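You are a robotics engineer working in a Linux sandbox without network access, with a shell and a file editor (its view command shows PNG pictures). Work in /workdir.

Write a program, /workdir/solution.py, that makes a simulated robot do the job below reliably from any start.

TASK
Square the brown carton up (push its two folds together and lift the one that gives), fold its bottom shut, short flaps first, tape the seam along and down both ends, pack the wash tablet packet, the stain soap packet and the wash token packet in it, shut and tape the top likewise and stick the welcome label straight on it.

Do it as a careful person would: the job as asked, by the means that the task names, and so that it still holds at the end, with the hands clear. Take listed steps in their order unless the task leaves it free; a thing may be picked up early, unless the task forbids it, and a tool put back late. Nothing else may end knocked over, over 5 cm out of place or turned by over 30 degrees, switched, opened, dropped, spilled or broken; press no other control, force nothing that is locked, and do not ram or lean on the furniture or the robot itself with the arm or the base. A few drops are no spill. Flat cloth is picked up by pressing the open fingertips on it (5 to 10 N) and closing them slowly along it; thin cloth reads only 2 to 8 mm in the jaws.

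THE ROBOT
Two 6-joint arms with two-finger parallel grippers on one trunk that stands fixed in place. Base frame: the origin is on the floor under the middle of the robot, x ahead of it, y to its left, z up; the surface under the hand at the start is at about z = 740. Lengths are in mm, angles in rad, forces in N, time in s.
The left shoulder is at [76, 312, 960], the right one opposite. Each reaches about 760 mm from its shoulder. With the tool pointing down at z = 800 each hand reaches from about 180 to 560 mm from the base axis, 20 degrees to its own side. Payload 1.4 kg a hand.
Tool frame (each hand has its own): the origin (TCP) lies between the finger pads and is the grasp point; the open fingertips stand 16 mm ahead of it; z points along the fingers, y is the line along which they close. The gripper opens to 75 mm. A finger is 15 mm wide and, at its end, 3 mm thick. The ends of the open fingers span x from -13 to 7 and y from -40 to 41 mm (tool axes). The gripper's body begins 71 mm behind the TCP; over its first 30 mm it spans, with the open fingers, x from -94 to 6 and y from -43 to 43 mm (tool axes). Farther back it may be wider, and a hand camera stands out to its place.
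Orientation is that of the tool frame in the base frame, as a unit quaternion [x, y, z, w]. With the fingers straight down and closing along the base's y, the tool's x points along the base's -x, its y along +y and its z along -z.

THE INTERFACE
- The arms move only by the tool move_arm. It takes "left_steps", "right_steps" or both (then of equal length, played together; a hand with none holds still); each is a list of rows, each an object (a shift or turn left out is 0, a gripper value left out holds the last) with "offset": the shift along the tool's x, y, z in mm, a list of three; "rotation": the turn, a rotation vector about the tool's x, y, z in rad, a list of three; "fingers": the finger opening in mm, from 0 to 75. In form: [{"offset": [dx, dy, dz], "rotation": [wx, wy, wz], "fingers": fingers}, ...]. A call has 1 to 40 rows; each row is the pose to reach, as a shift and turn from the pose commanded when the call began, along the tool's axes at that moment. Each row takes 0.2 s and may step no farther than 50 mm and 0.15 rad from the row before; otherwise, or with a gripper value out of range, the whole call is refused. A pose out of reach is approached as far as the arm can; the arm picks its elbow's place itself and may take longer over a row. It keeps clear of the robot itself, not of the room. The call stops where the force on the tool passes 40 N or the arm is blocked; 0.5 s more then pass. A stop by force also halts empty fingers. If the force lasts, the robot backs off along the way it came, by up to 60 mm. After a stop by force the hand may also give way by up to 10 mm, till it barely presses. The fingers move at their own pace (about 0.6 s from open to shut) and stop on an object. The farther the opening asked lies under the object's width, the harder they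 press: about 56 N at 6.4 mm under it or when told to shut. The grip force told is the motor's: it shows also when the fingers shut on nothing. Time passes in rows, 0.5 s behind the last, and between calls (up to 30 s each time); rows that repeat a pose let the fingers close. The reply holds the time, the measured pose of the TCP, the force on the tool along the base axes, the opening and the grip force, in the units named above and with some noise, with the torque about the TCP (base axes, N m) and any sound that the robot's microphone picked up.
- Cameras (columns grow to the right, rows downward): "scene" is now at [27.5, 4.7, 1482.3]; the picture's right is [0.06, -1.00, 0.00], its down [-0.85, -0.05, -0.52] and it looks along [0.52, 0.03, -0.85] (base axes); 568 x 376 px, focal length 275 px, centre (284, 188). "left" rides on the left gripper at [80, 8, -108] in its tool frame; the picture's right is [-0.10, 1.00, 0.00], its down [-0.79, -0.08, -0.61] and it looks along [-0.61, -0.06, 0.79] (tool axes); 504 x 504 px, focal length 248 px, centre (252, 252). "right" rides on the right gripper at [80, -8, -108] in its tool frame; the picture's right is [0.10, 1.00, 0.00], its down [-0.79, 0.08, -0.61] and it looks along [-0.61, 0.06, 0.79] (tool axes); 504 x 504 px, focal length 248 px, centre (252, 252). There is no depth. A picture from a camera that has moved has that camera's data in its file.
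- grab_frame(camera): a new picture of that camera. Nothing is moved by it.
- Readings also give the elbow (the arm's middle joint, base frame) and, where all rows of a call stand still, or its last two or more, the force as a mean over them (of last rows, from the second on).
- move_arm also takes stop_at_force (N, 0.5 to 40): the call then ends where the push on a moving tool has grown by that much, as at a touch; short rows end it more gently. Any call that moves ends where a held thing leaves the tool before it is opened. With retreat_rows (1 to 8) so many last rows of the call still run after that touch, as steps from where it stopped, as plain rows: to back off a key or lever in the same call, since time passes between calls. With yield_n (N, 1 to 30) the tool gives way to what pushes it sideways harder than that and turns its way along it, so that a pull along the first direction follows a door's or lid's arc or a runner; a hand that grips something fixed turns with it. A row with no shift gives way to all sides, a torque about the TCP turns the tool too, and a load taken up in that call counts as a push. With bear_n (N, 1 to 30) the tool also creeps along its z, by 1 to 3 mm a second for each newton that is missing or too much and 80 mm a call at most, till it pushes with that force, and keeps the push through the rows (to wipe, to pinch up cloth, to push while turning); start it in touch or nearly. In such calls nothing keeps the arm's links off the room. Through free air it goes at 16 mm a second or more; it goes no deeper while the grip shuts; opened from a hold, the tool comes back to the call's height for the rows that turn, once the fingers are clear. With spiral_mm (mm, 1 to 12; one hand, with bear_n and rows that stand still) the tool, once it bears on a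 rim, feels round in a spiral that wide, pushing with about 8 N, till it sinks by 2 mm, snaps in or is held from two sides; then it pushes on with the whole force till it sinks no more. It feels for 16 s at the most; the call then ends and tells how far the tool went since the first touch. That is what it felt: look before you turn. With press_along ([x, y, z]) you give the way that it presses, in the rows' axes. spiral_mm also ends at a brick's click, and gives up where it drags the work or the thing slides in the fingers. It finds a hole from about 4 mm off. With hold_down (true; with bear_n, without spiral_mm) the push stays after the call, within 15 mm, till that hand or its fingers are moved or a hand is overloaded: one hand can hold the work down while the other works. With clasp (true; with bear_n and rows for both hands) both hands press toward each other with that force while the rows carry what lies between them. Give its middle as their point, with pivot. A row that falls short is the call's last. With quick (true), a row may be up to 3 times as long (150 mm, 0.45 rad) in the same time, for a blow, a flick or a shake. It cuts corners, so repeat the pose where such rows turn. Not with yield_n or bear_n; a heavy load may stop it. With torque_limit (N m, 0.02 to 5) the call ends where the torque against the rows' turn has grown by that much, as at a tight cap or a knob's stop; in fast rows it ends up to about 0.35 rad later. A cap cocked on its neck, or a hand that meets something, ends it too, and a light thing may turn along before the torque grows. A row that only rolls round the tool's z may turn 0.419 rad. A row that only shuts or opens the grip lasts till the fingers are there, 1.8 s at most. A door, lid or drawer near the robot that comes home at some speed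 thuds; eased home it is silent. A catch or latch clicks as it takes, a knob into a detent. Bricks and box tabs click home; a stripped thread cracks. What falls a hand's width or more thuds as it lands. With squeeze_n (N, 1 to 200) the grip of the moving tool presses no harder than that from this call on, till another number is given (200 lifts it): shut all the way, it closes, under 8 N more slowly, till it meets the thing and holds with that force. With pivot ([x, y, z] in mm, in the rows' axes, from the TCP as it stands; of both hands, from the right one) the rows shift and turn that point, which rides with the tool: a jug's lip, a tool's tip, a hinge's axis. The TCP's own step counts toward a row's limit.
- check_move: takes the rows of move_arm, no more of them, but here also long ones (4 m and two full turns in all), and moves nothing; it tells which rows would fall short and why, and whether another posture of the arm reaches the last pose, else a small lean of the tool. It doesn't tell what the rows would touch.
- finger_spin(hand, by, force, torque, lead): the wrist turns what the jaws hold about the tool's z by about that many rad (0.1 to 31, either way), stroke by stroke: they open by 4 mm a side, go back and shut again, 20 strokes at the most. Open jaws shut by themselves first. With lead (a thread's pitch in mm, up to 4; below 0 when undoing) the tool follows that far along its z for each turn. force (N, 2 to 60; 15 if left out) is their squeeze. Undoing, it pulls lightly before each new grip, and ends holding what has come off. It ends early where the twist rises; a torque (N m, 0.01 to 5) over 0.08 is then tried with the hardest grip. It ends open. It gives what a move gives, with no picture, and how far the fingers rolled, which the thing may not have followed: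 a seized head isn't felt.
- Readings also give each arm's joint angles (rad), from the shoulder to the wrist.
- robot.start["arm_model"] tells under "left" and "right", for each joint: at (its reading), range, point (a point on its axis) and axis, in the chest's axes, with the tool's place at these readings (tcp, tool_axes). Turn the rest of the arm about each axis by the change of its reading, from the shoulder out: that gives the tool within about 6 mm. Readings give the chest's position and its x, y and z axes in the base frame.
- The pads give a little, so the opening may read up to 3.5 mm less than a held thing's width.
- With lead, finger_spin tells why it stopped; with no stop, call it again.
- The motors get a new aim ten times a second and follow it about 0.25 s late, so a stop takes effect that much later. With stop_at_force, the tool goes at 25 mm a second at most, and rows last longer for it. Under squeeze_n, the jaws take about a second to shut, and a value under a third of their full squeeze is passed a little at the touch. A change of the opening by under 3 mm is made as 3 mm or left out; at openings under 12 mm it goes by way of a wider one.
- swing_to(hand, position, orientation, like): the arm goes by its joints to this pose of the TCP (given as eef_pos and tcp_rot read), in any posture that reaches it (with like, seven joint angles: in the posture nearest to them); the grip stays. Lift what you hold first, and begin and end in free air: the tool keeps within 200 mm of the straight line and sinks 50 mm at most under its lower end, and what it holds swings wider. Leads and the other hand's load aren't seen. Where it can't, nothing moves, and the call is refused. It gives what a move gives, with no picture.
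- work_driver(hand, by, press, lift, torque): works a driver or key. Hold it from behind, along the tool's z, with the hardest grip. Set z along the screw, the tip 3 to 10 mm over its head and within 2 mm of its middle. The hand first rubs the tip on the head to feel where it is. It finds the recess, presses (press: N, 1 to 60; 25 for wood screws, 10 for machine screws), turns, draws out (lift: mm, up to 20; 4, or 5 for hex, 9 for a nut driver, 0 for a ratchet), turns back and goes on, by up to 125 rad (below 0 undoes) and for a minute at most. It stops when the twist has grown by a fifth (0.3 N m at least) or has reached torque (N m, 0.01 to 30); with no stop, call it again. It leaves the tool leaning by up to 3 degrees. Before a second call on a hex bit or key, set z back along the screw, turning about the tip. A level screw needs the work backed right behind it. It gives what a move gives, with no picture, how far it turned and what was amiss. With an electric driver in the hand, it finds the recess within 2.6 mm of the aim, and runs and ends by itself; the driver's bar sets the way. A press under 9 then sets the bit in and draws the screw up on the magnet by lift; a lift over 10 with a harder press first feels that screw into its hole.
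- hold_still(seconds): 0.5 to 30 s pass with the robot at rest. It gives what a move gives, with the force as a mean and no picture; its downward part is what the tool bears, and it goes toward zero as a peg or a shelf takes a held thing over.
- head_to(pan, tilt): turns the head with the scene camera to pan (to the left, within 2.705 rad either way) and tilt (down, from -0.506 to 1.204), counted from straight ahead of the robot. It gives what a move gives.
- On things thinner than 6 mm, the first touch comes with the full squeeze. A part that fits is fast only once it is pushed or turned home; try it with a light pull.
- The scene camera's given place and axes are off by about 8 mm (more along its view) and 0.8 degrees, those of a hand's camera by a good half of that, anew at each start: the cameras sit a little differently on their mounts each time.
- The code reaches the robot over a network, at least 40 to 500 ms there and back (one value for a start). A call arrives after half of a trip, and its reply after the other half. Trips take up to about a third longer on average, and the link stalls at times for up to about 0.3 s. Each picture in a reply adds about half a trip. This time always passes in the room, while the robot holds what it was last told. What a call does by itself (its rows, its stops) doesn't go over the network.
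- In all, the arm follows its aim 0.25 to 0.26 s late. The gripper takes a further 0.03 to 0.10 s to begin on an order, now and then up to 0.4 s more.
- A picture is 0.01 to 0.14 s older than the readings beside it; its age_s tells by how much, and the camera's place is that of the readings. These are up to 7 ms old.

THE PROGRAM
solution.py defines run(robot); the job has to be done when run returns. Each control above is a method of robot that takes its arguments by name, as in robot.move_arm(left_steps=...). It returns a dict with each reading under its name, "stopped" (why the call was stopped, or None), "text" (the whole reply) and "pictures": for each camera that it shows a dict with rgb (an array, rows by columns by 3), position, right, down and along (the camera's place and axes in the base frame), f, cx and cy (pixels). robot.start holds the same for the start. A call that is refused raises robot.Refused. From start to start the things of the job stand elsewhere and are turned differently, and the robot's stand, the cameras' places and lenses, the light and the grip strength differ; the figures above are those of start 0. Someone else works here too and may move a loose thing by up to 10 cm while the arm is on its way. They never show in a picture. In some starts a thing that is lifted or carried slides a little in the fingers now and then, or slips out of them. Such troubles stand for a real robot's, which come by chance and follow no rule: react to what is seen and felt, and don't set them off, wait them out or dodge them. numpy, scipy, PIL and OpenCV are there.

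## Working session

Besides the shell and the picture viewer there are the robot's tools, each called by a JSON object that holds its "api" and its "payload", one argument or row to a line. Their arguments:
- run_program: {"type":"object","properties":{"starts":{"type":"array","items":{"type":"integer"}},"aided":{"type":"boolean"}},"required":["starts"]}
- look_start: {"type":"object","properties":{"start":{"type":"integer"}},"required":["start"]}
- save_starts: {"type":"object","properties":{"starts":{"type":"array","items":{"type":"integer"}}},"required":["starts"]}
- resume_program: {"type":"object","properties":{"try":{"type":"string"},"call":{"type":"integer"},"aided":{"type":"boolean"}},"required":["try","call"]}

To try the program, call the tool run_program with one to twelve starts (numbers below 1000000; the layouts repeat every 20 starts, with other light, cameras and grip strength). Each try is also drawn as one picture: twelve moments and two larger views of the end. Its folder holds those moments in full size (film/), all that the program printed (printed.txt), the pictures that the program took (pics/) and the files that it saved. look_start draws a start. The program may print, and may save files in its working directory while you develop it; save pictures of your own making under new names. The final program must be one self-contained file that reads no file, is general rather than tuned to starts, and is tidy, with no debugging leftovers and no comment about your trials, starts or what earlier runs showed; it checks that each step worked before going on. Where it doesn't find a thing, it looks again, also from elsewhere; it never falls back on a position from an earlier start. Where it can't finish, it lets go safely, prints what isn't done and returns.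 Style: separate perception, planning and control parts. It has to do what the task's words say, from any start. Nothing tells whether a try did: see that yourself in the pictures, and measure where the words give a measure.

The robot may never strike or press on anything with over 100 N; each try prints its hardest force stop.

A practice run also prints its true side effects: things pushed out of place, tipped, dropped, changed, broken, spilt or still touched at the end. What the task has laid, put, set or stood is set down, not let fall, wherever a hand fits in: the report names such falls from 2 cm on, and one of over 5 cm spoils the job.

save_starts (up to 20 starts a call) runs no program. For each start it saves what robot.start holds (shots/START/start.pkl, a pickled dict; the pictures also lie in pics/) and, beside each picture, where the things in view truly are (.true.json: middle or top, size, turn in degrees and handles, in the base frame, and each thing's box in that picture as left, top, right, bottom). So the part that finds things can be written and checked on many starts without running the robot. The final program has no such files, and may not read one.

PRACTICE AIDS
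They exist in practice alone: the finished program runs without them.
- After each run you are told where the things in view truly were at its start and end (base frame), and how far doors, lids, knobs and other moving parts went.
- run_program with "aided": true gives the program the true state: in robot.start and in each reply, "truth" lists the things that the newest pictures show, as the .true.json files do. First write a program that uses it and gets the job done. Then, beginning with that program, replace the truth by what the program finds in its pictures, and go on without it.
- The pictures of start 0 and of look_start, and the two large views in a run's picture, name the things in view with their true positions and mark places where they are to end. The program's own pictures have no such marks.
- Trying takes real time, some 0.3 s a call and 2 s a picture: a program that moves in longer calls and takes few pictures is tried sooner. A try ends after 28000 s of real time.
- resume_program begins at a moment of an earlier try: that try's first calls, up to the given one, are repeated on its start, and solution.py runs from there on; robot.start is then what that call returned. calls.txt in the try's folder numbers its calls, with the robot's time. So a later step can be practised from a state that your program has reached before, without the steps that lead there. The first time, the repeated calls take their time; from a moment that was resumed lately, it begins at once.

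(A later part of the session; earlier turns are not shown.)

View /tmp/m0.png

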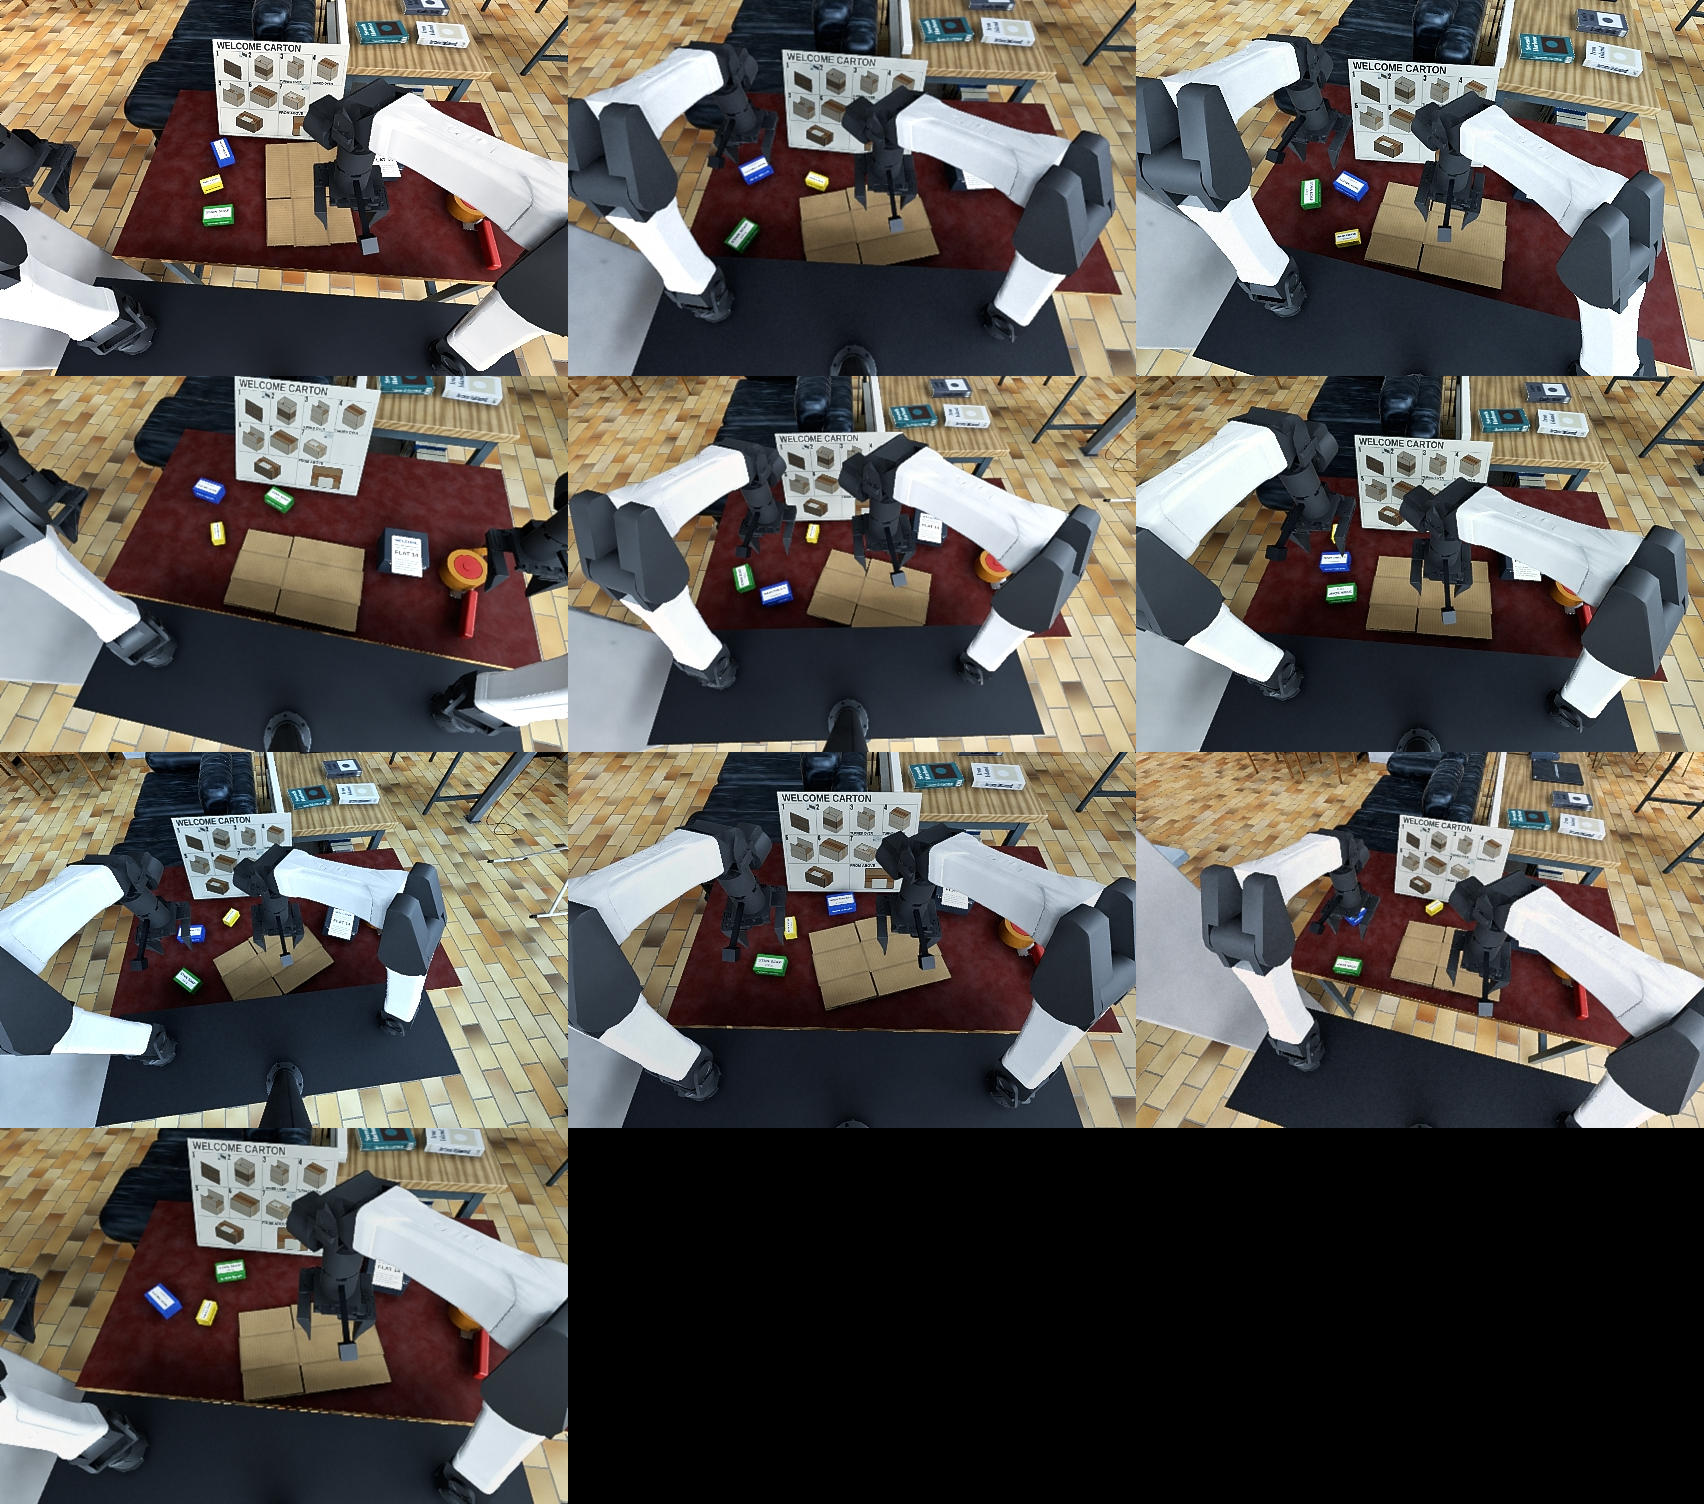

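View /tmp/m1.png

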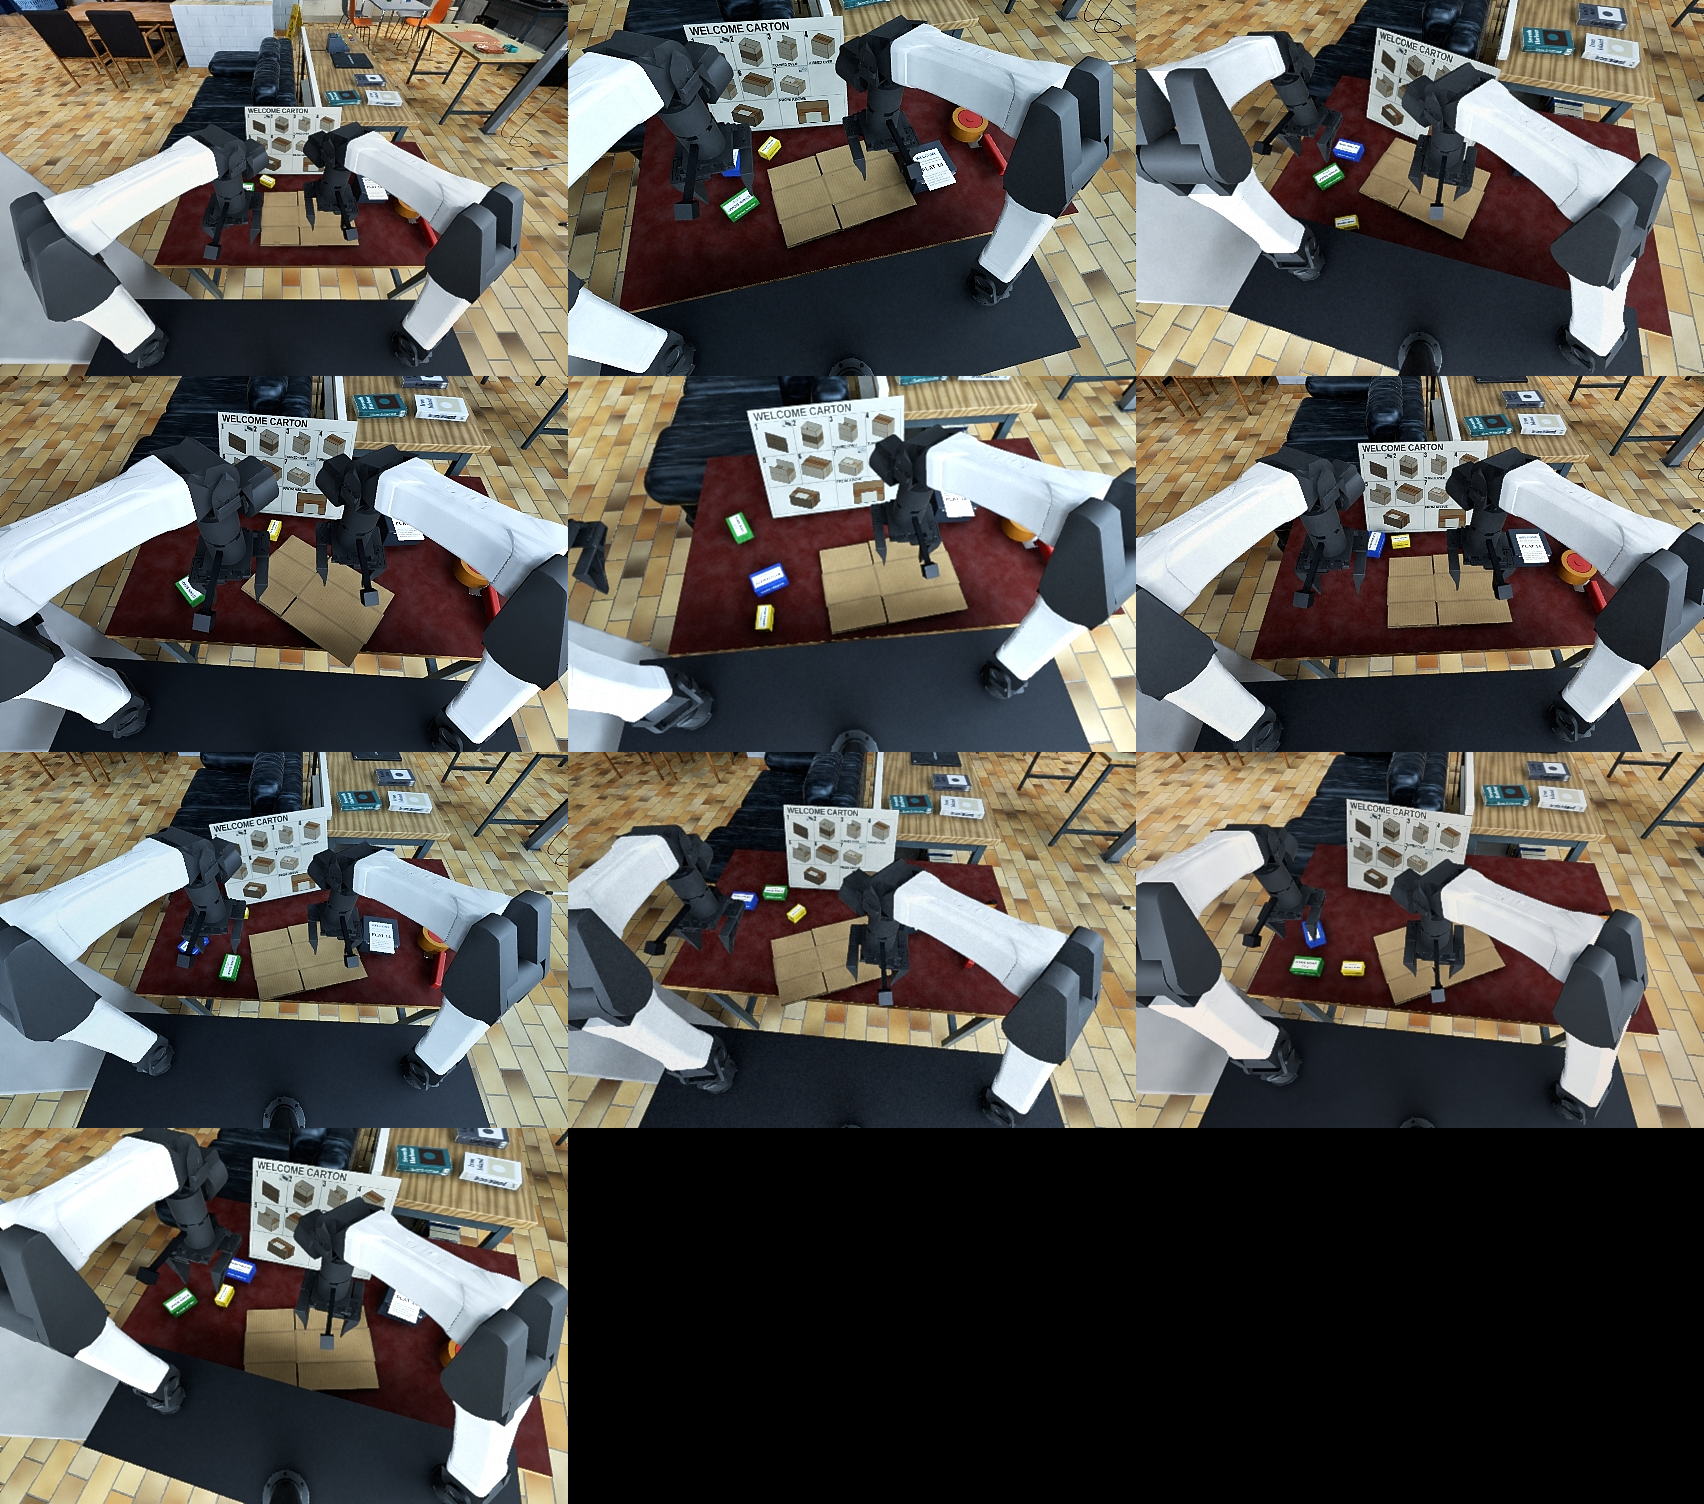

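```bash
mkdir -p /workdir/dev; cd /workdir/dev; cat > kin0.py <<'EOF'
import pickle, numpy as np
from scipy.spatial.transform import Rotation as Rot
np.set_printoptions(precision=3,suppress=True,linewidth=200)
for s in [0,1,5,9]:
    d=pickle.load(open(f'../shots/{s}/start.pkl','rb'))
    for h in ['left','right']:
        m=d['arm_model'][h]
        P=np.array(m['point']);A=np.array(m['axis']);q=np.array(m['at'])
        tcp=np.array(m['tcp']);R=np.array(m['tool_axes']).T
        q0=np.array([0,0,0,np.pi/2,np.pi/2,np.pi/2,0])
        for i in range(7):
            if i==2: continue
            r=Rot.from_rotvec(A[i]/np.linalg.norm(A[i])*(q0[i]-q[i])).as_matrix()
            P[i+1:]=(P[i+1:]-P[i])@r.T+P[i];A[i+1:]=A[i+1:]@r.T
            tcp=r@(tcp-P[i])+P[i];R=r@R
        print(s,h,d['chest position'],d['chest axes']);print(np.c_[P,A]);print(tcp,R.ravel())
EOF
python3 kin0.py; python3 -c "import numpy, scipy, cv2, PIL; print(numpy.__version__, scipy.__version__, cv2.__version__, PIL.__version__)"; python3 -c "import matplotlib" ; python3 -c "import mujoco"; which gcc g++ cc
```

```text
0 left [-0.0, -0.2, 959.9] [[1.0, 0.0, 0.0], [0.0, 1.0, 0.0], [0.0, 0.0, 1.0]]
[[ 60.    300.    -40.9     0.      0.     -1.   ]
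 [ 80.02  299.944   0.     -0.      1.      0.   ]
 [ 80.02  299.944   0.      0.      0.      0.   ]
 [ 80.01  300.041 263.948  -0.      1.      0.   ]
 [325.06  299.965 324.017  -0.      1.      0.   ]
 [364.498 300.014 249.928   1.     -0.     -0.   ]
 [324.99  300.063 214.71    0.      0.      1.   ]]
[281.051 300.014  83.644] [-1.  0. -0.  0.  1. -0.  0. -0. -1.]
0 right [-0.0, -0.2, 959.9] [[1.0, 0.0, 0.0], [0.0, 1.0, 0.0], [0.0, 0.0, 1.0]]
[[  60.    -300.     -40.9      0.       0.       1.   ]
 [  79.981 -299.997    0.       0.       1.       0.   ]
 [  79.981 -299.997    0.       0.       0.       0.   ]
 [  79.997 -300.022  264.003    0.       1.       0.   ]
 [ 324.956 -300.003  324.001    0.       1.       0.   ]
 [ 364.532 -299.998  249.993   -1.       0.      -0.   ]
 [ 324.958 -300.01   214.699    0.       0.      -1.   ]]
[ 281.004 -299.961   83.75 ] [-1. -0.  0. -0.  1.  0. -0.  0. -1.]
1 left [-0.0, -0.0, 960.0] [[1.0, 0.0, 0.0], [0.0, 1.0, 0.0], [0.0, 0.0, 1.0]]
[[ 60.    300.    -40.9     0.      0.     -1.   ]
 [ 79.972 299.957   0.     -0.      1.      0.   ]
 [ 79.972 299.957   0.      0.      0.      0.   ]
 [ 79.982 299.944 264.026  -0.      1.      0.   ]
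 [324.963 299.944 324.04   -0.      1.      0.   ]
 [364.495 299.992 250.053   1.      0.      0.   ]
 [324.965 299.986 214.738  -0.      0.      1.   ]]
[281.031 299.987  83.677] [-1. -0.  0. -0.  1. -0. -0.  0. -1.]
1 right [-0.0, -0.0, 960.0] [[1.0, 0.0, 0.0], [0.0, 1.0, 0.0], [0.0, 0.0, 1.0]]
[[  60.    -300.     -40.9      0.       0.       1.   ]
 [  80.011 -300.011    0.       0.       1.       0.   ]
 [  80.011 -300.011    0.       0.       0.       0.   ]
 [  79.98  -300.047  263.986    0.       1.      -0.   ]
 [ 325.007 -300.006  324.037    0.       1.      -0.   ]
 [ 364.437 -300.029  249.994   -1.       0.       0.   ]
 [ 324.976 -299.995  214.735    0.      -0.      -1.   ]]
[ 280.995 -300.024   83.694] [-1.  0.  0.  0.  1. -0. -0. -0. -1.]
5 left [0.0, 0.2, 959.8] [[1.0, 0.0, 0.0], [0.0, 1.0, 0.0], [0.0, 0.0, 1.0]]
[[ 60.    300.    -40.9     0.      0.     -1.   ]
 [ 80.045 299.981   0.      0.      1.      0.   ]
 [ 80.045 299.981   0.      0.      0.      0.   ]
 [ 79.967 299.994 263.94    0.      1.     -0.   ]
 [324.945 299.965 324.015   0.      1.     -0.   ]
 [364.509 299.997 249.97    1.     -0.     -0.   ]
 [324.957 300.023 214.714   0.     -0.      1.   ]]
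[280.942 300.028  83.685] [-1.  0. -0.  0.  1.  0.  0.  0. -1.]
5 right [0.0, 0.2, 959.8] [[1.0, 0.0, 0.0], [0.0, 1.0, 0.0], [0.0, 0.0, 1.0]]
[[  60.    -300.     -40.9      0.       0.       1.   ]
 [  80.021 -299.992    0.      -0.       1.       0.   ]
 [  80.021 -299.992    0.       0.       0.       0.   ]
 [  80.024 -299.996  263.984   -0.       1.      -0.   ]
 [ 325.022 -299.923  323.978   -0.       1.      -0.   ]
 [ 364.467 -299.991  250.029   -1.      -0.       0.   ]
 [ 325.016 -299.964  214.663   -0.      -0.      -1.   ]]
[ 280.972 -299.946   83.65 ] [-1. -0. -0. -0.  1. -0.  0. -0. -1.]
9 left [0.1, -0.1, 960.0] [[1.0, 0.0, 0.0], [0.0, 1.0, 0.0], [0.0, 0.0, 1.0]]
[[ 60.    300.    -40.9     0.      0.     -1.   ]
 [ 79.941 299.97    0.     -0.      1.      0.   ]
 [ 79.941 299.97    0.      0.      0.      0.   ]
 [ 80.023 299.924 263.964  -0.      1.      0.   ]
 [325.005 299.988 323.964  -0.      1.     -0.   ]
 [364.506 300.    249.967   1.      0.     -0.   ]
 [324.976 300.026 214.655   0.     -0.      1.   ]]
[281.057 300.085  83.747] [-1. -0. -0.  0.  1.  0.  0.  0. -1.]
9 right [0.1, -0.1, 960.0] [[1.0, 0.0, 0.0], [0.0, 1.0, 0.0], [0.0, 0.0, 1.0]]
[[  60.    -300.     -40.9      0.       0.       1.   ]
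 [  80.012 -300.02     0.       0.       1.       0.   ]
 [  80.012 -300.02     0.       0.       0.       0.   ]
 [  80.008 -299.935  263.976    0.       1.       0.   ]
 [ 324.994 -299.929  324.058    0.       1.       0.   ]
 [ 364.512 -300.045  250.051   -1.       0.      -0.   ]
 [ 324.977 -300.034  214.758    0.       0.      -1.   ]]
[ 280.974 -300.      83.692] [-1.  0.  0.  0.  1.  0. -0.  0. -1.]
2.3.5 1.16.1 4.12.0 12.3.0Traceback (most recent call last):
  File "<string>", line 1, in <module>
    import matplotlib
ModuleNotFoundError: No module named 'matplotlib'
which: no gcc in (/usr/local/sbin:/usr/local/bin:/usr/sbin:/usr/bin:/sbin:/bin)
which: no g++ in (/usr/local/sbin:/usr/local/bin:/usr/sbin:/usr/bin:/sbin:/bin)
which: no cc in (/usr/local/sbin:/usr/local/bin:/usr/sbin:/usr/bin:/sbin:/bin)
```

```bash
cd /workdir/dev; cat > lib0.py <<'EOF'
import numpy as np, cv2, time, pickle
from scipy.spatial.transform import Rotation as Rot
np.set_printoptions(precision=3,suppress=True,linewidth=200)

def rv(v): return Rot.from_rotvec(np.asarray(v,float)).as_matrix()
def Rz(a): return rv([0,0,a])
def Ry(a): return rv([0,a,0])
def Rx(a): return rv([a,0,0])
def logR(R): return Rot.from_matrix(R).as_rotvec()
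def unit(v):
    v=np.asarray(v,float); return v/np.linalg.norm(v)
DOWN=np.diag([-1.,1.,-1.])
SIDE={'left':1,'right':-1}
QLO=np.array([-2.583,-1.536,0.035,-1.536,0.035,-2.059]); QHI=np.array([3.019,2.059,3.054,1.536,3.107,2.059])
L1=264.; L2=np.hypot(245,60); A2=np.arctan2(60,245)
def fk(h,q,pts=False):
    s=SIDE[h]
    R=Rz(-s*q[0]); p0=np.array([60,300*s,960.]); p1=p0+R@[20,0,0]
    R=R@Ry(q[1]); p2=p1+R@[0,0,L1]
    R=R@Ry(q[2]-np.pi/2); p3=p2+R@[245,0,60]
    R=R@Ry(q[3]-np.pi/2); p4=p3+R@[0,0,-74]
    R=R@Rx(s*(q[4]-np.pi/2))@Rz(s*q[5]); p=p4+R@[-44,0,-166.3]
    R=R@DOWN
    return (p,R,[p1,p2,p3,p4]) if pts else (p,R)
def ik(h,p,R):
    s=SIDE[h]
    w=p-R@[44,0,166.3]-np.array([60,300*s,960.])
    az=np.arctan2(w[1],w[0]); Rl=Rz(-az)@R@DOWN
    z=Rl[:,2]
    b=np.arcsin(np.clip(-z[1],-1,1)); pitch=np.arctan2(z[0],z[2])
    M=Rx(-b)@Ry(-pitch)@Rl; roll=np.arctan2(M[1,0],M[0,0])
    r=np.hypot(w[0],w[1])-20+74*np.sin(pitch); hh=w[2]+74*np.cos(pitch)
    d=np.hypot(r,hh); c=(d*d-L1*L1-L2*L2)/(2*L1*L2)
    if abs(c)>1: return None
    e=np.arccos(c); q1=np.arctan2(r,hh)-np.arctan2(L2*np.sin(e),L1+L2*np.cos(e)); q2=e+A2
    return np.array([-s*az,q1,q2,pitch+np.pi-q1-q2,s*b+np.pi/2,s*roll])
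def margin(q):
    return -9 if q is None else float(min((q-QLO).min(),(QHI-q).min()))
def frame(z,x):
    z=unit(z); x=np.asarray(x,float); x=unit(x-z*(x@z)); return np.c_[x,np.cross(z,x),z]
def j6(r,h): return np.delete(np.array(r[h+'_joint angles']),2)
class Bot:
    def __init__(s,robot):
        s.robot=robot; s.r=robot.start; s.cmd={h:s.pose(h) for h in SIDE}; s.verbose=True
    def pose(s,h): return np.array(s.r[h+'_eef_pos'],float),Rot.from_quat(s.r[h+'_tcp_rot']).as_matrix()
    def swing(s,h,p,R):
        p=np.array(p,float); q=ik(h,p,R); print('swing',h,p,q)
        s.r=s.robot.swing_to(hand=h,position=list(p),orientation=list(Rot.from_matrix(R).as_quat()))
        s.cmd[h]=(p,R); s.show(h)
    def show(s,h):
        p,R=s.pose(h); print('  t',s.r['time'],h,'at',p,'err',p-s.cmd[h][0],np.degrees(logR(R@s.cmd[h][1].T)),'F',s.r[h+'_ft_force'],'w',s.r[h+'_width'],s.r['stopped'])
    def go(s,goals,speed=30,turn=0.1,**kw):
        n=1
        for h,(p,R,f) in goals.items():
            p0,R0=s.cmd[h]; n=max(n,int(np.ceil(np.linalg.norm(np.array(p)-p0)/speed)),int(np.ceil(np.linalg.norm(logR(R0.T@R))/turn)))
        n=min(n,40); a={}
        for h,(p,R,f) in goals.items():
            p0,R0=s.cmd[h]; d=R0.T@(np.array(p)-p0); w=logR(R0.T@R)
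            a[h+'_steps']=[dict(offset=list(d*k/n),rotation=list(w*k/n),**({} if f is None else {'fingers':f})) for k in range(1,n+1)]
        s.r=s.robot.move_arm(**a,**kw)
        for h,(p,R,f) in goals.items():
            s.cmd[h]=(np.array(p,float),R); s.show(h)
    def pic(s,c):
        return s.robot.grab_frame(camera=c)['pictures'][c]
CAMP={'left':np.array([80,8,-108.]),'right':np.array([80,-8,-108.])}
def look_pose(eye,target,up):
    """tool pose that puts the camera at eye, looking at target; fingers toward 'up'"""
    al=unit(np.array(target,float)-eye); dn=np.array(up,float); dn=unit(dn-al*(dn@al))
    x=-0.61*al-0.79*dn; z=0.79*al-0.61*dn
    R=frame(z,x); return np.array(eye,float)-R@[80,0,-108],R
EOF
cat > t.py <<'EOF'
from lib0 import *
d=pickle.load(open('../shots/3/start.pkl','rb'))
for h in SIDE:
    q=j6(d,h); p,R=fk(h,q); print(q,p,d[h+'_eef_pos'],Rot.from_matrix(R).as_quat(),d[h+'_tcp_rot'],ik(h,p,R))
    for k in range(3):
        q=np.random.uniform(QLO,QHI)*[.3,.4,1,1,1,1]; q[2]=np.random.uniform(.5,2); print(q,ik(h,*fk(h,q)))
EOF
python3 t.py; python3 -c "
import json
for s in range(20):
  for c in ['scene','left','right']:
    for t in json.load(open(f'/workdir/shots/{s}/pics/000_{c}.true.json'))['things']:
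        if 'gun' in t['name'] or (s==1 and 'leaflet' in t['name']): print(s,c,t)
"
```

```text
[-0.918  0.393  1.45   1.29   1.587 -0.916] [241.808 599.659 955.861] [241.9, 599.9, 955.7] [-0.001  1.     0.008 -0.004] [-0.001, 1.0, 0.008, -0.003] [-0.918  0.393  1.45   1.29   1.587 -0.916]
[-0.364 -0.029  0.836  0.118  1.571  1.514] [-0.364 -0.029  0.836  0.118  1.571  1.514]
[ 0.549  0.562  0.757  0.127  0.281 -0.508] [ 0.549  0.562  0.757  0.127  0.281 -0.508]
[0.402 0.598 0.758 0.759 1.603 0.754] [0.402 0.598 0.758 0.759 1.603 0.754]
[-0.3    0.113  1.824  1.208  1.583 -0.3  ] [ 301.228 -390.355  950.626] [301.2, -390.3, 950.2] [-0.     1.    -0.005 -0.003] [0.0, 1.0, -0.005, -0.003] [-0.3    0.113  1.824  1.208  1.583 -0.3  ]
[ 0.277 -0.363  1.553  1.294  0.066  0.602] [ 0.277 -0.363  1.553  1.294  0.066  0.602]
[-0.573  0.699  0.503  0.282  0.643 -1.232] [-0.573  0.699  0.503  0.282  0.643 -1.232]
[-0.571 -0.293  1.077  1.154  2.325 -0.474] [-0.571 -0.293  1.077  1.154  2.325 -0.474]
1 scene {'name': 'leaflet', 'centre': [664.0, 40.0, 873.0], 'size': [420.0, 193.0, 265.0], 'yaw': -94.0, 'tilt': 0, 'foot_top_z': [740.0, 1005.0], 'box': [214, 50, 360, 154]}
1 left {'name': 'leaflet', 'centre': [664.0, 40.0, 873.0], 'size': [420.0, 193.0, 265.0], 'yaw': -94.0, 'tilt': 0, 'foot_top_z': [740.0, 1005.0], 'box': [0, 264, 254, 499]}
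1 right {'name': 'leaflet', 'centre': [664.0, 40.0, 873.0], 'size': [420.0, 193.0, 265.0], 'yaw': -94.0, 'tilt': 0, 'foot_top_z': [740.0, 1005.0], 'box': [163, 287, 397, 504]}
3 scene {'name': 'red tape gun', 'centre': [397.0, -412.0, 769.0], 'size': [307.0, 125.0, 58.0], 'yaw': -12.0, 'tilt': 0, 'foot_top_z': [740.0, 798.0], 'handles': [[302.0, -410.0, 769.0]], 'box': [439, 167, 487, 263]}
3 left {'name': 'red tape gun', 'centre': [397.0, -412.0, 769.0], 'size': [307.0, 125.0, 58.0], 'yaw': -12.0, 'tilt': 0, 'foot_top_z': [740.0, 798.0], 'handles': [[302.0, -410.0, 769.0]]}
3 right {'name': 'red tape gun', 'centre': [397.0, -412.0, 769.0], 'size': [307.0, 125.0, 58.0], 'yaw': -12.0, 'tilt': 0, 'foot_top_z': [740.0, 798.0], 'handles': [[302.0, -410.0, 769.0]], 'box': [180, 94, 267, 304]}
```

```bash
cd /workdir/dev; cat > e1.py <<'EOF'
def aim(eye,target,up,off=0.35):
    eye=np.array(eye,float); al=unit(np.array(target,float)-eye); dn=np.array(up,float); dn=unit(dn-al*(dn@al))
    return look_pose(eye,eye+al*np.cos(off)+dn*np.sin(off),dn)
VIEWS=[('right',(380,-412,1010),(400,-412,770),(1,0,0)),
('right',(430,-412,950),(470,-412,770),(1,0,0)),
('right',(400,-240,980),(440,-240,800),(1,0,0)),
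('right',(300,-240,900),(420,-240,800),(1,0,0)),
('right',(470,-300,920),(470,-420,770),(0,-1,0)),
('right',(470,-560,900),(470,-420,770),(0,1,0)),
('left',(500,200,900),(740,190,900),(0,0,1)),
('left',(500,50,900),(740,20,880),(0,0,1)),
('left',(330,150,1000),(343,100,740),(1,0,0)),
]
def run(robot):
    b=Bot(robot)
    r=robot.hold_still(seconds=0.5); print(r.keys()); print(r['text'])
    for h,e,t,u in VIEWS:
        p,R=aim(e,t,u)
        try:
            b.swing(h,p,R); print(b.r['text']); b.pic(h)
        except robot.Refused as ex: print('refused',ex)
    b.go({'right':(b.cmd['right'][0]+[0,0,50],b.cmd['right'][1],40)}); print(b.r['text'], b.r.keys(), b.r['pictures'].keys())
    print(robot.check_move(right_steps=[dict(offset=[0,0,0]),dict(offset=[0,0,-500])]))
    r=robot.grab_frame(camera='scene'); print(r['text'],r.keys())
    import os; print(os.getcwd(),os.listdir('.'),dir(robot))
if __name__=='__main__':
    for h,e,t,u in VIEWS:
        p,R=aim(e,t,u); q=ik(h,p,R); print(p,q,margin(q))
EOF
cat lib0.py e1.py > ../solution.py; python3 ../solution.py
```

```text
[ 433.964 -412.     886.907] [-0.242  0.928  0.909  1.522  1.624 -0.236] 0.013967397686995398
[ 500.1   -412.     835.327] [-0.221  1.196  0.559  1.473  1.59  -0.22 ] 0.06258734719247028
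[ 470.1   -240.     865.327] [0.127 0.906 0.993 1.331 1.56  0.127] 0.20501311264760025
[ 425.562 -240.     852.061] [0.189 0.191 2.212 0.179 1.672 0.16 ] 0.842439792890759
[ 470.    -413.44   847.921] [-0.227  0.63   1.507  0.918  1.928  1.328] 0.6175693466358301
[ 470.    -437.189  845.398] [-0.415  0.846  1.17   1.351  1.103 -2.04 ] 0.01926789308111676
[627.039 194.707 943.555] [ 0.231  0.507  1.855 -0.479  1.751  0.058] 1.0571277775870673
[629.3    33.837 932.928] [ 0.522  0.732  1.442 -0.183  1.937  0.158] 1.170013701412711
[379.738 126.42  877.386] [0.345 0.741 1.301 1.286 1.31  0.295] 0.2503120619423207
```

{"api": "run_program", "payload": {
  "starts": [3],
  "aided": true
}}

```text
start 3: the program ran to its end; ended at 15 s after 22 calls; force stops 0; side effects: none; picture: runs/003_start3/film.png
truly, at the start (base frame, mm): brown carton middle [343.0, 122.0, 742.0], turned -92.0 degrees; wash tablet packet middle [589.0, 393.0, 758.0], turned 78.0 degrees; brown carton inside top [298.0, 124.0, 818.0], turned -92.0 degrees; stain soap packet middle [597.0, 152.0, 755.0], turned -116.0 degrees; wash token packet middle [431.0, 313.0, 755.0], turned -158.0 degrees; welcome label middle [426.0, -238.0, 815.0], turned -89.0 degrees; red tape gun middle [397.0, -412.0, 769.0], turned -12.0 degrees; label feeder middle [452.0, -238.0, 777.0], turned -89.0 degrees; brown carton right wall middle [337.0, -63.0, 744.0], turned to 2.0 degrees (shut 90.0, open 0.0); brown carton right bottom flap middle [252.0, -60.0, 744.0], turned to -0.0 degrees (shut 90.0, open 0.0); brown carton right top flap middle [422.0, -65.0, 744.0], turned to -0.0 degrees (shut 90.0, open 0.0); brown carton back wall middle [338.0, -28.0, 751.0], turned to 178.0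 degrees (shut 90.0, open 0.0); brown carton back bottom flap middle [249.0, -25.0, 751.0], turned to 0.0 degrees (shut 90.0, open 0.0); brown carton back top flap middle [427.0, -30.0, 751.0], turned to 0.0 degrees (shut 90.0, open 0.0)
truly, at the end (base frame, mm): brown carton middle [343.0, 122.0, 742.0], turned -92.0 degrees; wash tablet packet middle [589.0, 393.0, 758.0], turned 78.0 degrees; brown carton inside top [298.0, 124.0, 818.0], turned -92.0 degrees; stain soap packet middle [597.0, 152.0, 755.0], turned -116.0 degrees; wash token packet middle [431.0, 313.0, 755.0], turned -158.0 degrees; welcome label middle [426.0, -238.0, 815.0], turned -89.0 degrees; red tape gun middle [397.0, -412.0, 769.0], turned -12.0 degrees; brown carton left wall middle [344.0, 157.0, 748.0], turned to 2.0 degrees (shut 90.0, open 0.0); brown carton left top flap middle [429.0, 155.0, 748.0], turned to 0.0 degrees (shut 90.0, open 0.0); brown carton front top flap middle [431.0, 119.0, 742.0], turned to 0.0 degrees (shut 90.0, open 0.0); brown carton left bottom flap middle [259.0, 160.0, 748.0], turned to 0.0 degrees (shut 90.0, open 0.0); brown carton front bottom flap middle [254.0, 125.0, 742.0], turned to 0.0 degrees (shut 90.0, open 0.0); brown carton back wall middle [338.0, -28.0, 751.0], turned to 178.0 degrees (shut 90.0, open 0.0); brown carton back top flap middle [427.0, -30.0, 751.0], turned to 0.0 degrees (shut 90.0, open 0.0); label feeder middle [452.0, -238.0, 777.0], turned -89.0 degrees; brown carton right wall middle [337.0, -63.0, 744.0], turned to 2.0 degrees (shut 90.0, open 0.0)
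truly, parts that move: brown carton right wall turns from 90 (shut) to 0 (open) degrees: 2 at the start, 2 to 2 on the way, 2 at the end; brown carton right bottom flap turns from 90 (shut) to 0 (open) degrees: -0 at the start, -0 to -0 on the way, -0 at the end; brown carton right top flap turns from 90 (shut) to 0 (open) degrees: -0 at the start, -0 to -0 on the way, -0 at the end; brown carton back wall turns from 90 (shut) to 0 (open) degrees: 178 at the start, 178 to 178 on the way, 178 at the end; brown carton back bottom flap turns from 90 (shut) to 0 (open) degrees: 0 at the start, 0 to 0 on the way, 0 at the end; brown carton back top flap turns from 90 (shut) to 0 (open) degrees: 0 at the start, 0 to 0 on the way, 0 at the end; brown carton front top flap turns from 90 (shut) to 0 (open) degrees: 0 at the start, 0 to 0 on the way, 0 at the end; brown carton left top flap turns from 90 (shut) to 0 (open) degrees: 0 at the start, 0 to 0 on the way, 0 at the end
0, 769.0]]}, {'name': 'brown carton left wall', 'centre': [344.0, 157.0, 748.0], 'moves': 'turns', 'axis': [-1.0, 0.03, 0.0], 'pivot': [341.0, 82.0, 749.0], 'now': 2.0, 'shut_open': [90.0, 0.0]}, {'name': 'brown carton left top flap', 'centre': [429.0, 155.0, 748.0], 'handles': [[458.0, 154.0, 748.0]], 'moves': 'turns', 'axis': [0.03, 1.0, -0.03], 'pivot': [390.0, 156.0, 748.0], 'now': 0.0, 'shut_open': [90.0, 0.0]}, {'name': 'brown carton front top flap', 'centre': [431.0, 119.0, 742.0], 'handles': [[461.0, 119.0, 742.0]], 'moves': 'turns', 'axis': [-0.03, -1.0, 0.0], 'pivot': [393.0, 121.0, 742.0], 'now': 0.0, 'shut_open': [90.0, 0.0]}, {'name': 'brown carton left bottom flap', 'centre': [259.0, 160.0, 748.0], 'handles': [[228.0, 137.0, 749.0]], 'moves': 'turns', 'axis': [-0.03, -1.0, 0.03], 'pivot': [297.0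, 159.0, 748.0], 'now': 0.0, 'shut_open': [90.0, 0.0]}, {'name': 'brown carton front bottom flap', 'centre': [254.0, 125.0, 742.0], 'handles': [[225.0, 162.0, 742.0]], 'moves': 'turns', 'axis': [0.03, 1.0, 0.0], 'pivot': [292.0, 124.0, 742.0], 'now': 0.0, 'shut_open': [90.0, 0.0]}, {'name': 'brown carton back wall', 'centre': [338.0, -28.0, 751.0], 'moves': 'turns', 'axis': [-1.0, 0.03, 0.0], 'pivot': [335.0, -138.0, 749.0], 'now': 178.0, 'shut_open': [90.0, 0.0]}, {'name': 'brown carton back top flap', 'centre': [427.0, -30.0, 751.0], 'handles': [[457.0, -31.0, 751.0]], 'moves': 'turns', 'axis': [0.03, 1.0, 0.0], 'pivot': [389.0, -29.0, 751.0], 'now': 0.0, 'shut_open': [90.0, 0.0]}, {'name': 'label feeder', 'centre': [452.0, -238.0, 777.0], 'size': [120.0, 118.0, 75.0], 'yaw': -89.0, 'tilt': 0, 'foot_top_z': [740.0, 815.0]}, {'name': 'brown carton back bottom flap', 'centre': [249.0, -25.0, 751.0], 'handles': [[218.0, -60.0, 751.0]], 'moves': 'turns', 'axis': [-0.03, -1.0, 0.0], 'pivot': [287.0, -26.0, 751.0], 'now': 0.0, 'shut_open': [90.0, 0.0]}], 'pictures': {}}
taken dict_keys(['stopped', 'text', 'taken', 'truth', 'pictures'])
/workdir/runs/003_start3 ['.link', 'solution.py', 'printed.txt', 'pics'] ['Refused', '__class__', '__delattr__', '__dict__', '__dir__', '__doc__', '__eq__', '__firstlineno__', '__format__', '__ge__', '__getattr__', '__getattribute__', '__getstate__', '__gt__', '__hash__', '__init__', '__init_subclass__', '__le__', '__lt__', '__module__', '__ne__', '__new__', '__reduce__', '__reduce_ex__', '__repr__', '__setattr__', '__sizeof__', '__static_attributes__', '__str__', '__subclasshook__', '__weakref__', '_answer', '_n', 'start']
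```

```bash
cd /workdir/runs/003_start3; ls . pics film; cut -c1-400 printed.txt | head -120; cat calls.txt
```

```text
.:
calls.txt
film
film.png
pics
printed.txt
solution.py

film:
00_0s.png
01_0s.png
02_6s.png
03_6s.png
04_6s.png
05_11s.png
06_11s.png
07_15s.png
08_15s.png
09_15s.png
10_15s.png
11_15s.png

pics:
000_left.json
000_left.png
000_right.json
000_right.png
000_scene.json
000_scene.png
003_right.json
003_right.png
005_right.json
005_right.png
007_right.json
007_right.png
010_right.json
010_right.png
012_right.json
012_right.png
014_right.json
014_right.png
016_left.json
016_left.png
019_left.json
019_left.png
021_left.json
021_left.png
024_scene.json
024_scene.png
dict_keys(['stopped', 'text', 'time', 'left_eef_pos', 'left_tcp_rot', 'left_ft_force', 'left_mean force', 'left_torque', 'left_width', 'left_finger_force', 'left_joint angles', 'left_elbow', 'right_eef_pos', 'right_tcp_rot', 'right_ft_force', 'right_mean force', 'right_torque', 'right_width', 'right_finger_force', 'right_joint angles', 'right_elbow', 'chest position', 'chest axes', 'head pan, tilt
time: 1.1
left_eef_pos: [241.9, 600.0, 955.7]
left_tcp_rot: [-0.001, 1.0, 0.008, -0.003]
left_ft_force: [0.4, 0.9, 0.4]
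left_mean force: [0.38, -0.1, -0.19]
left_torque: [-0.01, 0.0, -0.01]
left_width: 75.0
left_finger_force: 0.0
left_joint angles: [-0.918, 0.393, 0.0, 1.45, 1.29, 1.587, -0.916]
left_elbow: [133.9, 396.2, 1204.0]
right_eef_pos: [301.2, -390.3, 950.2]
right_tcp_rot: [0.0, 1.0, -0.005, -0.003]
right_ft_force: [0.1, -0.1, -0.8]
right_mean force: [0.2, -0.19, 0.28]
right_torque: [-0.02, 0.0, 0.03]
right_width: 75.0
right_finger_force: 0.0
right_joint angles: [-0.3, 0.113, 0.0, 1.824, 1.208, 1.583, -0.3]
right_elbow: [108.2, -315.0, 1222.0]
chest position: [-0.0, -0.1, 960.2]
chest axes: [[1.0, 0.0, 0.0], [0.0, 1.0, 0.0], [0.0, 0.0, 1.0]]
head pan, tilt: [0.19, 1.114]
swing right [ 433.964 -412.     886.907] [-0.242  0.928  0.909  1.522  1.624 -0.236]
  t 2.4 right at [ 434.1 -413.6  888.5] err [ 0.136 -1.6    1.593] [ 0.088 -0.227 -0.241] F [-5.3, 2.3, -0.6] w 75.0 None
time: 2.4
left_eef_pos: [241.9, 600.0, 955.7]
left_tcp_rot: [-0.001, 1.0, 0.008, -0.003]
left_ft_force: [-0.4, -0.3, 0.5]
left_torque: [-0.02, -0.02, 0.01]
left_width: 75.0
left_finger_force: 0.0
left_joint angles: [-0.918, 0.393, 0.0, 1.45, 1.29, 1.587, -0.916]
left_elbow: [133.9, 396.2, 1204.0]
right_eef_pos: [434.1, -413.6, 888.5]
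right_tcp_rot: [0.002, 0.994, 0.001, -0.11]
right_ft_force: [-5.3, 2.3, -0.6]
right_torque: [-0.02, -0.02, 0.04]
right_width: 75.0
right_finger_force: 0.1
right_joint angles: [-0.246, 0.927, 0.0, 0.904, 1.525, 1.621, -0.237]
right_elbow: [284.2, -355.9, 1118.9]
chest position: [0.1, -0.1, 960.2]
chest axes: [[1.0, 0.0, -0.0001], [0.0, 1.0, 0.0], [0.0001, 0.0, 1.0]]
head pan, tilt: [0.19, 1.114]
swing right [ 500.1   -412.     835.327] [-0.221  1.196  0.559  1.473  1.59  -0.22 ]
  t 3.5 right at [ 496.8 -412.9  832.9] err [-3.3   -0.9   -2.427] [0.234 0.754 0.104] F [-3.7, 0.5, -0.1] w 75.0 None
time: 3.5
left_eef_pos: [241.8, 600.0, 955.7]
left_tcp_rot: [-0.001, 1.0, 0.008, -0.003]
left_ft_force: [0.1, 0.1, 0.0]
left_torque: [0.01, 0.0, 0.01]
left_width: 75.0
left_finger_force: 0.0
left_joint angles: [-0.918, 0.393, 0.0, 1.45, 1.29, 1.587, -0.916]
left_elbow: [133.9, 396.2, 1204.0]
right_eef_pos: [496.8, -412.9, 832.9]
right_tcp_rot: [-0.001, 0.999, 0.002, -0.051]
right_ft_force: [-3.7, 0.5, -0.1]
right_torque: [0.0, 0.01, 0.01]
right_width: 75.0
right_finger_force: 0.2
right_joint angles: [-0.223, 1.194, 0.0, 0.574, 1.471, 1.59, -0.225]
right_elbow: [318.9, -358.9, 1057.0]
chest position: [-0.0, -0.1, 960.2]
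chest axes: [[1.0, 0.0, 0.0], [0.0, 1.0, 0.0], [0.0, 0.0, 1.0]]
head pan, tilt: [0.19, 1.114]
swing right [ 470.1   -240.     865.327] [0.127 0.906 0.993 1.331 1.56  0.127]
  t 4.8 right at [ 470.3 -233.9  864.2] err [ 0.2    6.1   -1.127] [0.27  0.067 0.906] F [3.6, 1.5, -0.3] w 75.0 None
time: 4.8
left_eef_pos: [241.5, 600.2, 955.7]
left_tcp_rot: [-0.002, 1.0, 0.008, -0.003]
left_ft_force: [-0.3, 1.2, -0.6]
left_torque: [-0.02, 0.0, -0.02]
left_width: 75.0
left_finger_force: 0.1
left_joint angles: [-0.92, 0.394, 0.0, 1.45, 1.29, 1.587, -0.916]
left_elbow: [133.0, 396.2, 1204.1]
right_eef_pos: [470.3, -233.9, 864.2]
right_tcp_rot: [-0.008, 0.999, 0.002, -0.045]
right_ft_force: [3.6, 1.5, -0.3]
right_torque: [0.03, -0.01, 0.01]
right_width: 75.0
right_finger_force: 0.1
right_joint angles: [0.14, 0.913, 0.0, 0.986, 1.332, 1.553, 0.122]
right_elbow: [287.2, -267.8, 1121.2]
chest position: [-0.0, -0.1, 960.2]
chest axes: [[1.0, 0.0, 0.0], [0.0, 1.0, 0.0], [0.0, 0.0, 1.0]]
head pan, tilt: [0.19, 1.114]
swing right [ 425.562 -240.     852.061] [0.189 0.191 2.212 0.179 1.672 0.16 ]
  t 6.4 right at [ 427.  -240.7  850.9] err [ 1.438 -0.7   -1.161] [-0.046  0.526 -0.252] F [1.8, -0.5, -0.2] w 75.0 None
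time: 6.4
left_eef_pos: [241.9, 599.9, 955.7]
left_tcp_rot: [-0.001, 1.0, 0.008, -0.003]
left_ft_force: [-1.1, -1.0, -0.1]
left_torque: [-0.03, -0.01, -0.01]
left_width: 75.0
left_finger_force: 0.0
left_joint angles: [-0.918, 0.393, 0.0, 1.45, 1.29, 1.587, -0.916]
left_elbow: [133.9, 396.1, 1203.9]
right_eef_pos: [427.0, -240.7, 850.9]
right_tcp_rot: [0.002, 0.961, -0.001, 0.276]
right_ft_force: [1.8, -0.5, -0.2]
right_torque: [0.02, 0.01, 0.03]
right_width: 75.0
right_finger_force: 0.1
right_joint angles: [0.187, 0.202, 0.0, 2.199, 0.188, 1.67, 0.161]
right_elbow: [132.1, -286.1, 1219.0]
chest position: [-0.0, -0.1, 960.2]
chest axes: [[1.0, -0.0001, 0.0], [0.0001, 1.0, 0.0], [0.0, 0.0, 1.0]]
head pan, tilt: [0.19, 1.114]
swing right [ 470.    -413.44   847.921] [-0.227  0.63   1.507  0.918  1.928  1.328]
  t 7.7 right at [ 469.6 -413.7  849.6] err [-0.4   -0.26   1.679] [ 0.104 -0.413 -0.006] F [1.2, -0.1, -0.5] w 75.0 None
time: 7.7
left_eef_pos: [242.1, 599.8, 955.7]
left_tcp_rot: [-0.001, 1.0, 0.008, -0.003]
left_ft_force: [1.1, 0.2, -0.1]
left_torque: [-0.01, 0.0, -0.03]
left_width: 75.0
left_finger_force: 0.0
1 1.1 s hold_still
2 2.4 s swing_to
3 2.5 s grab_frame
4 3.5 s swing_to
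5 3.5 s grab_frame
6 4.8 s swing_to
7 4.8 s grab_frame
8 6.4 s swing_to
9 6.5 s grab_frame
10 7.7 s swing_to
11 7.8 s grab_frame
12 9.7 s swing_to
13 9.8 s grab_frame
14 11.4 s swing_to
15 11.5 s grab_frame
16 12.5 s swing_to
17 12.6 s grab_frame
18 13.9 s swing_to
19 13.9 s grab_frame
20 14.9 s move_arm
21 15.0 s check_move
22 15.0 s grab_frame
```

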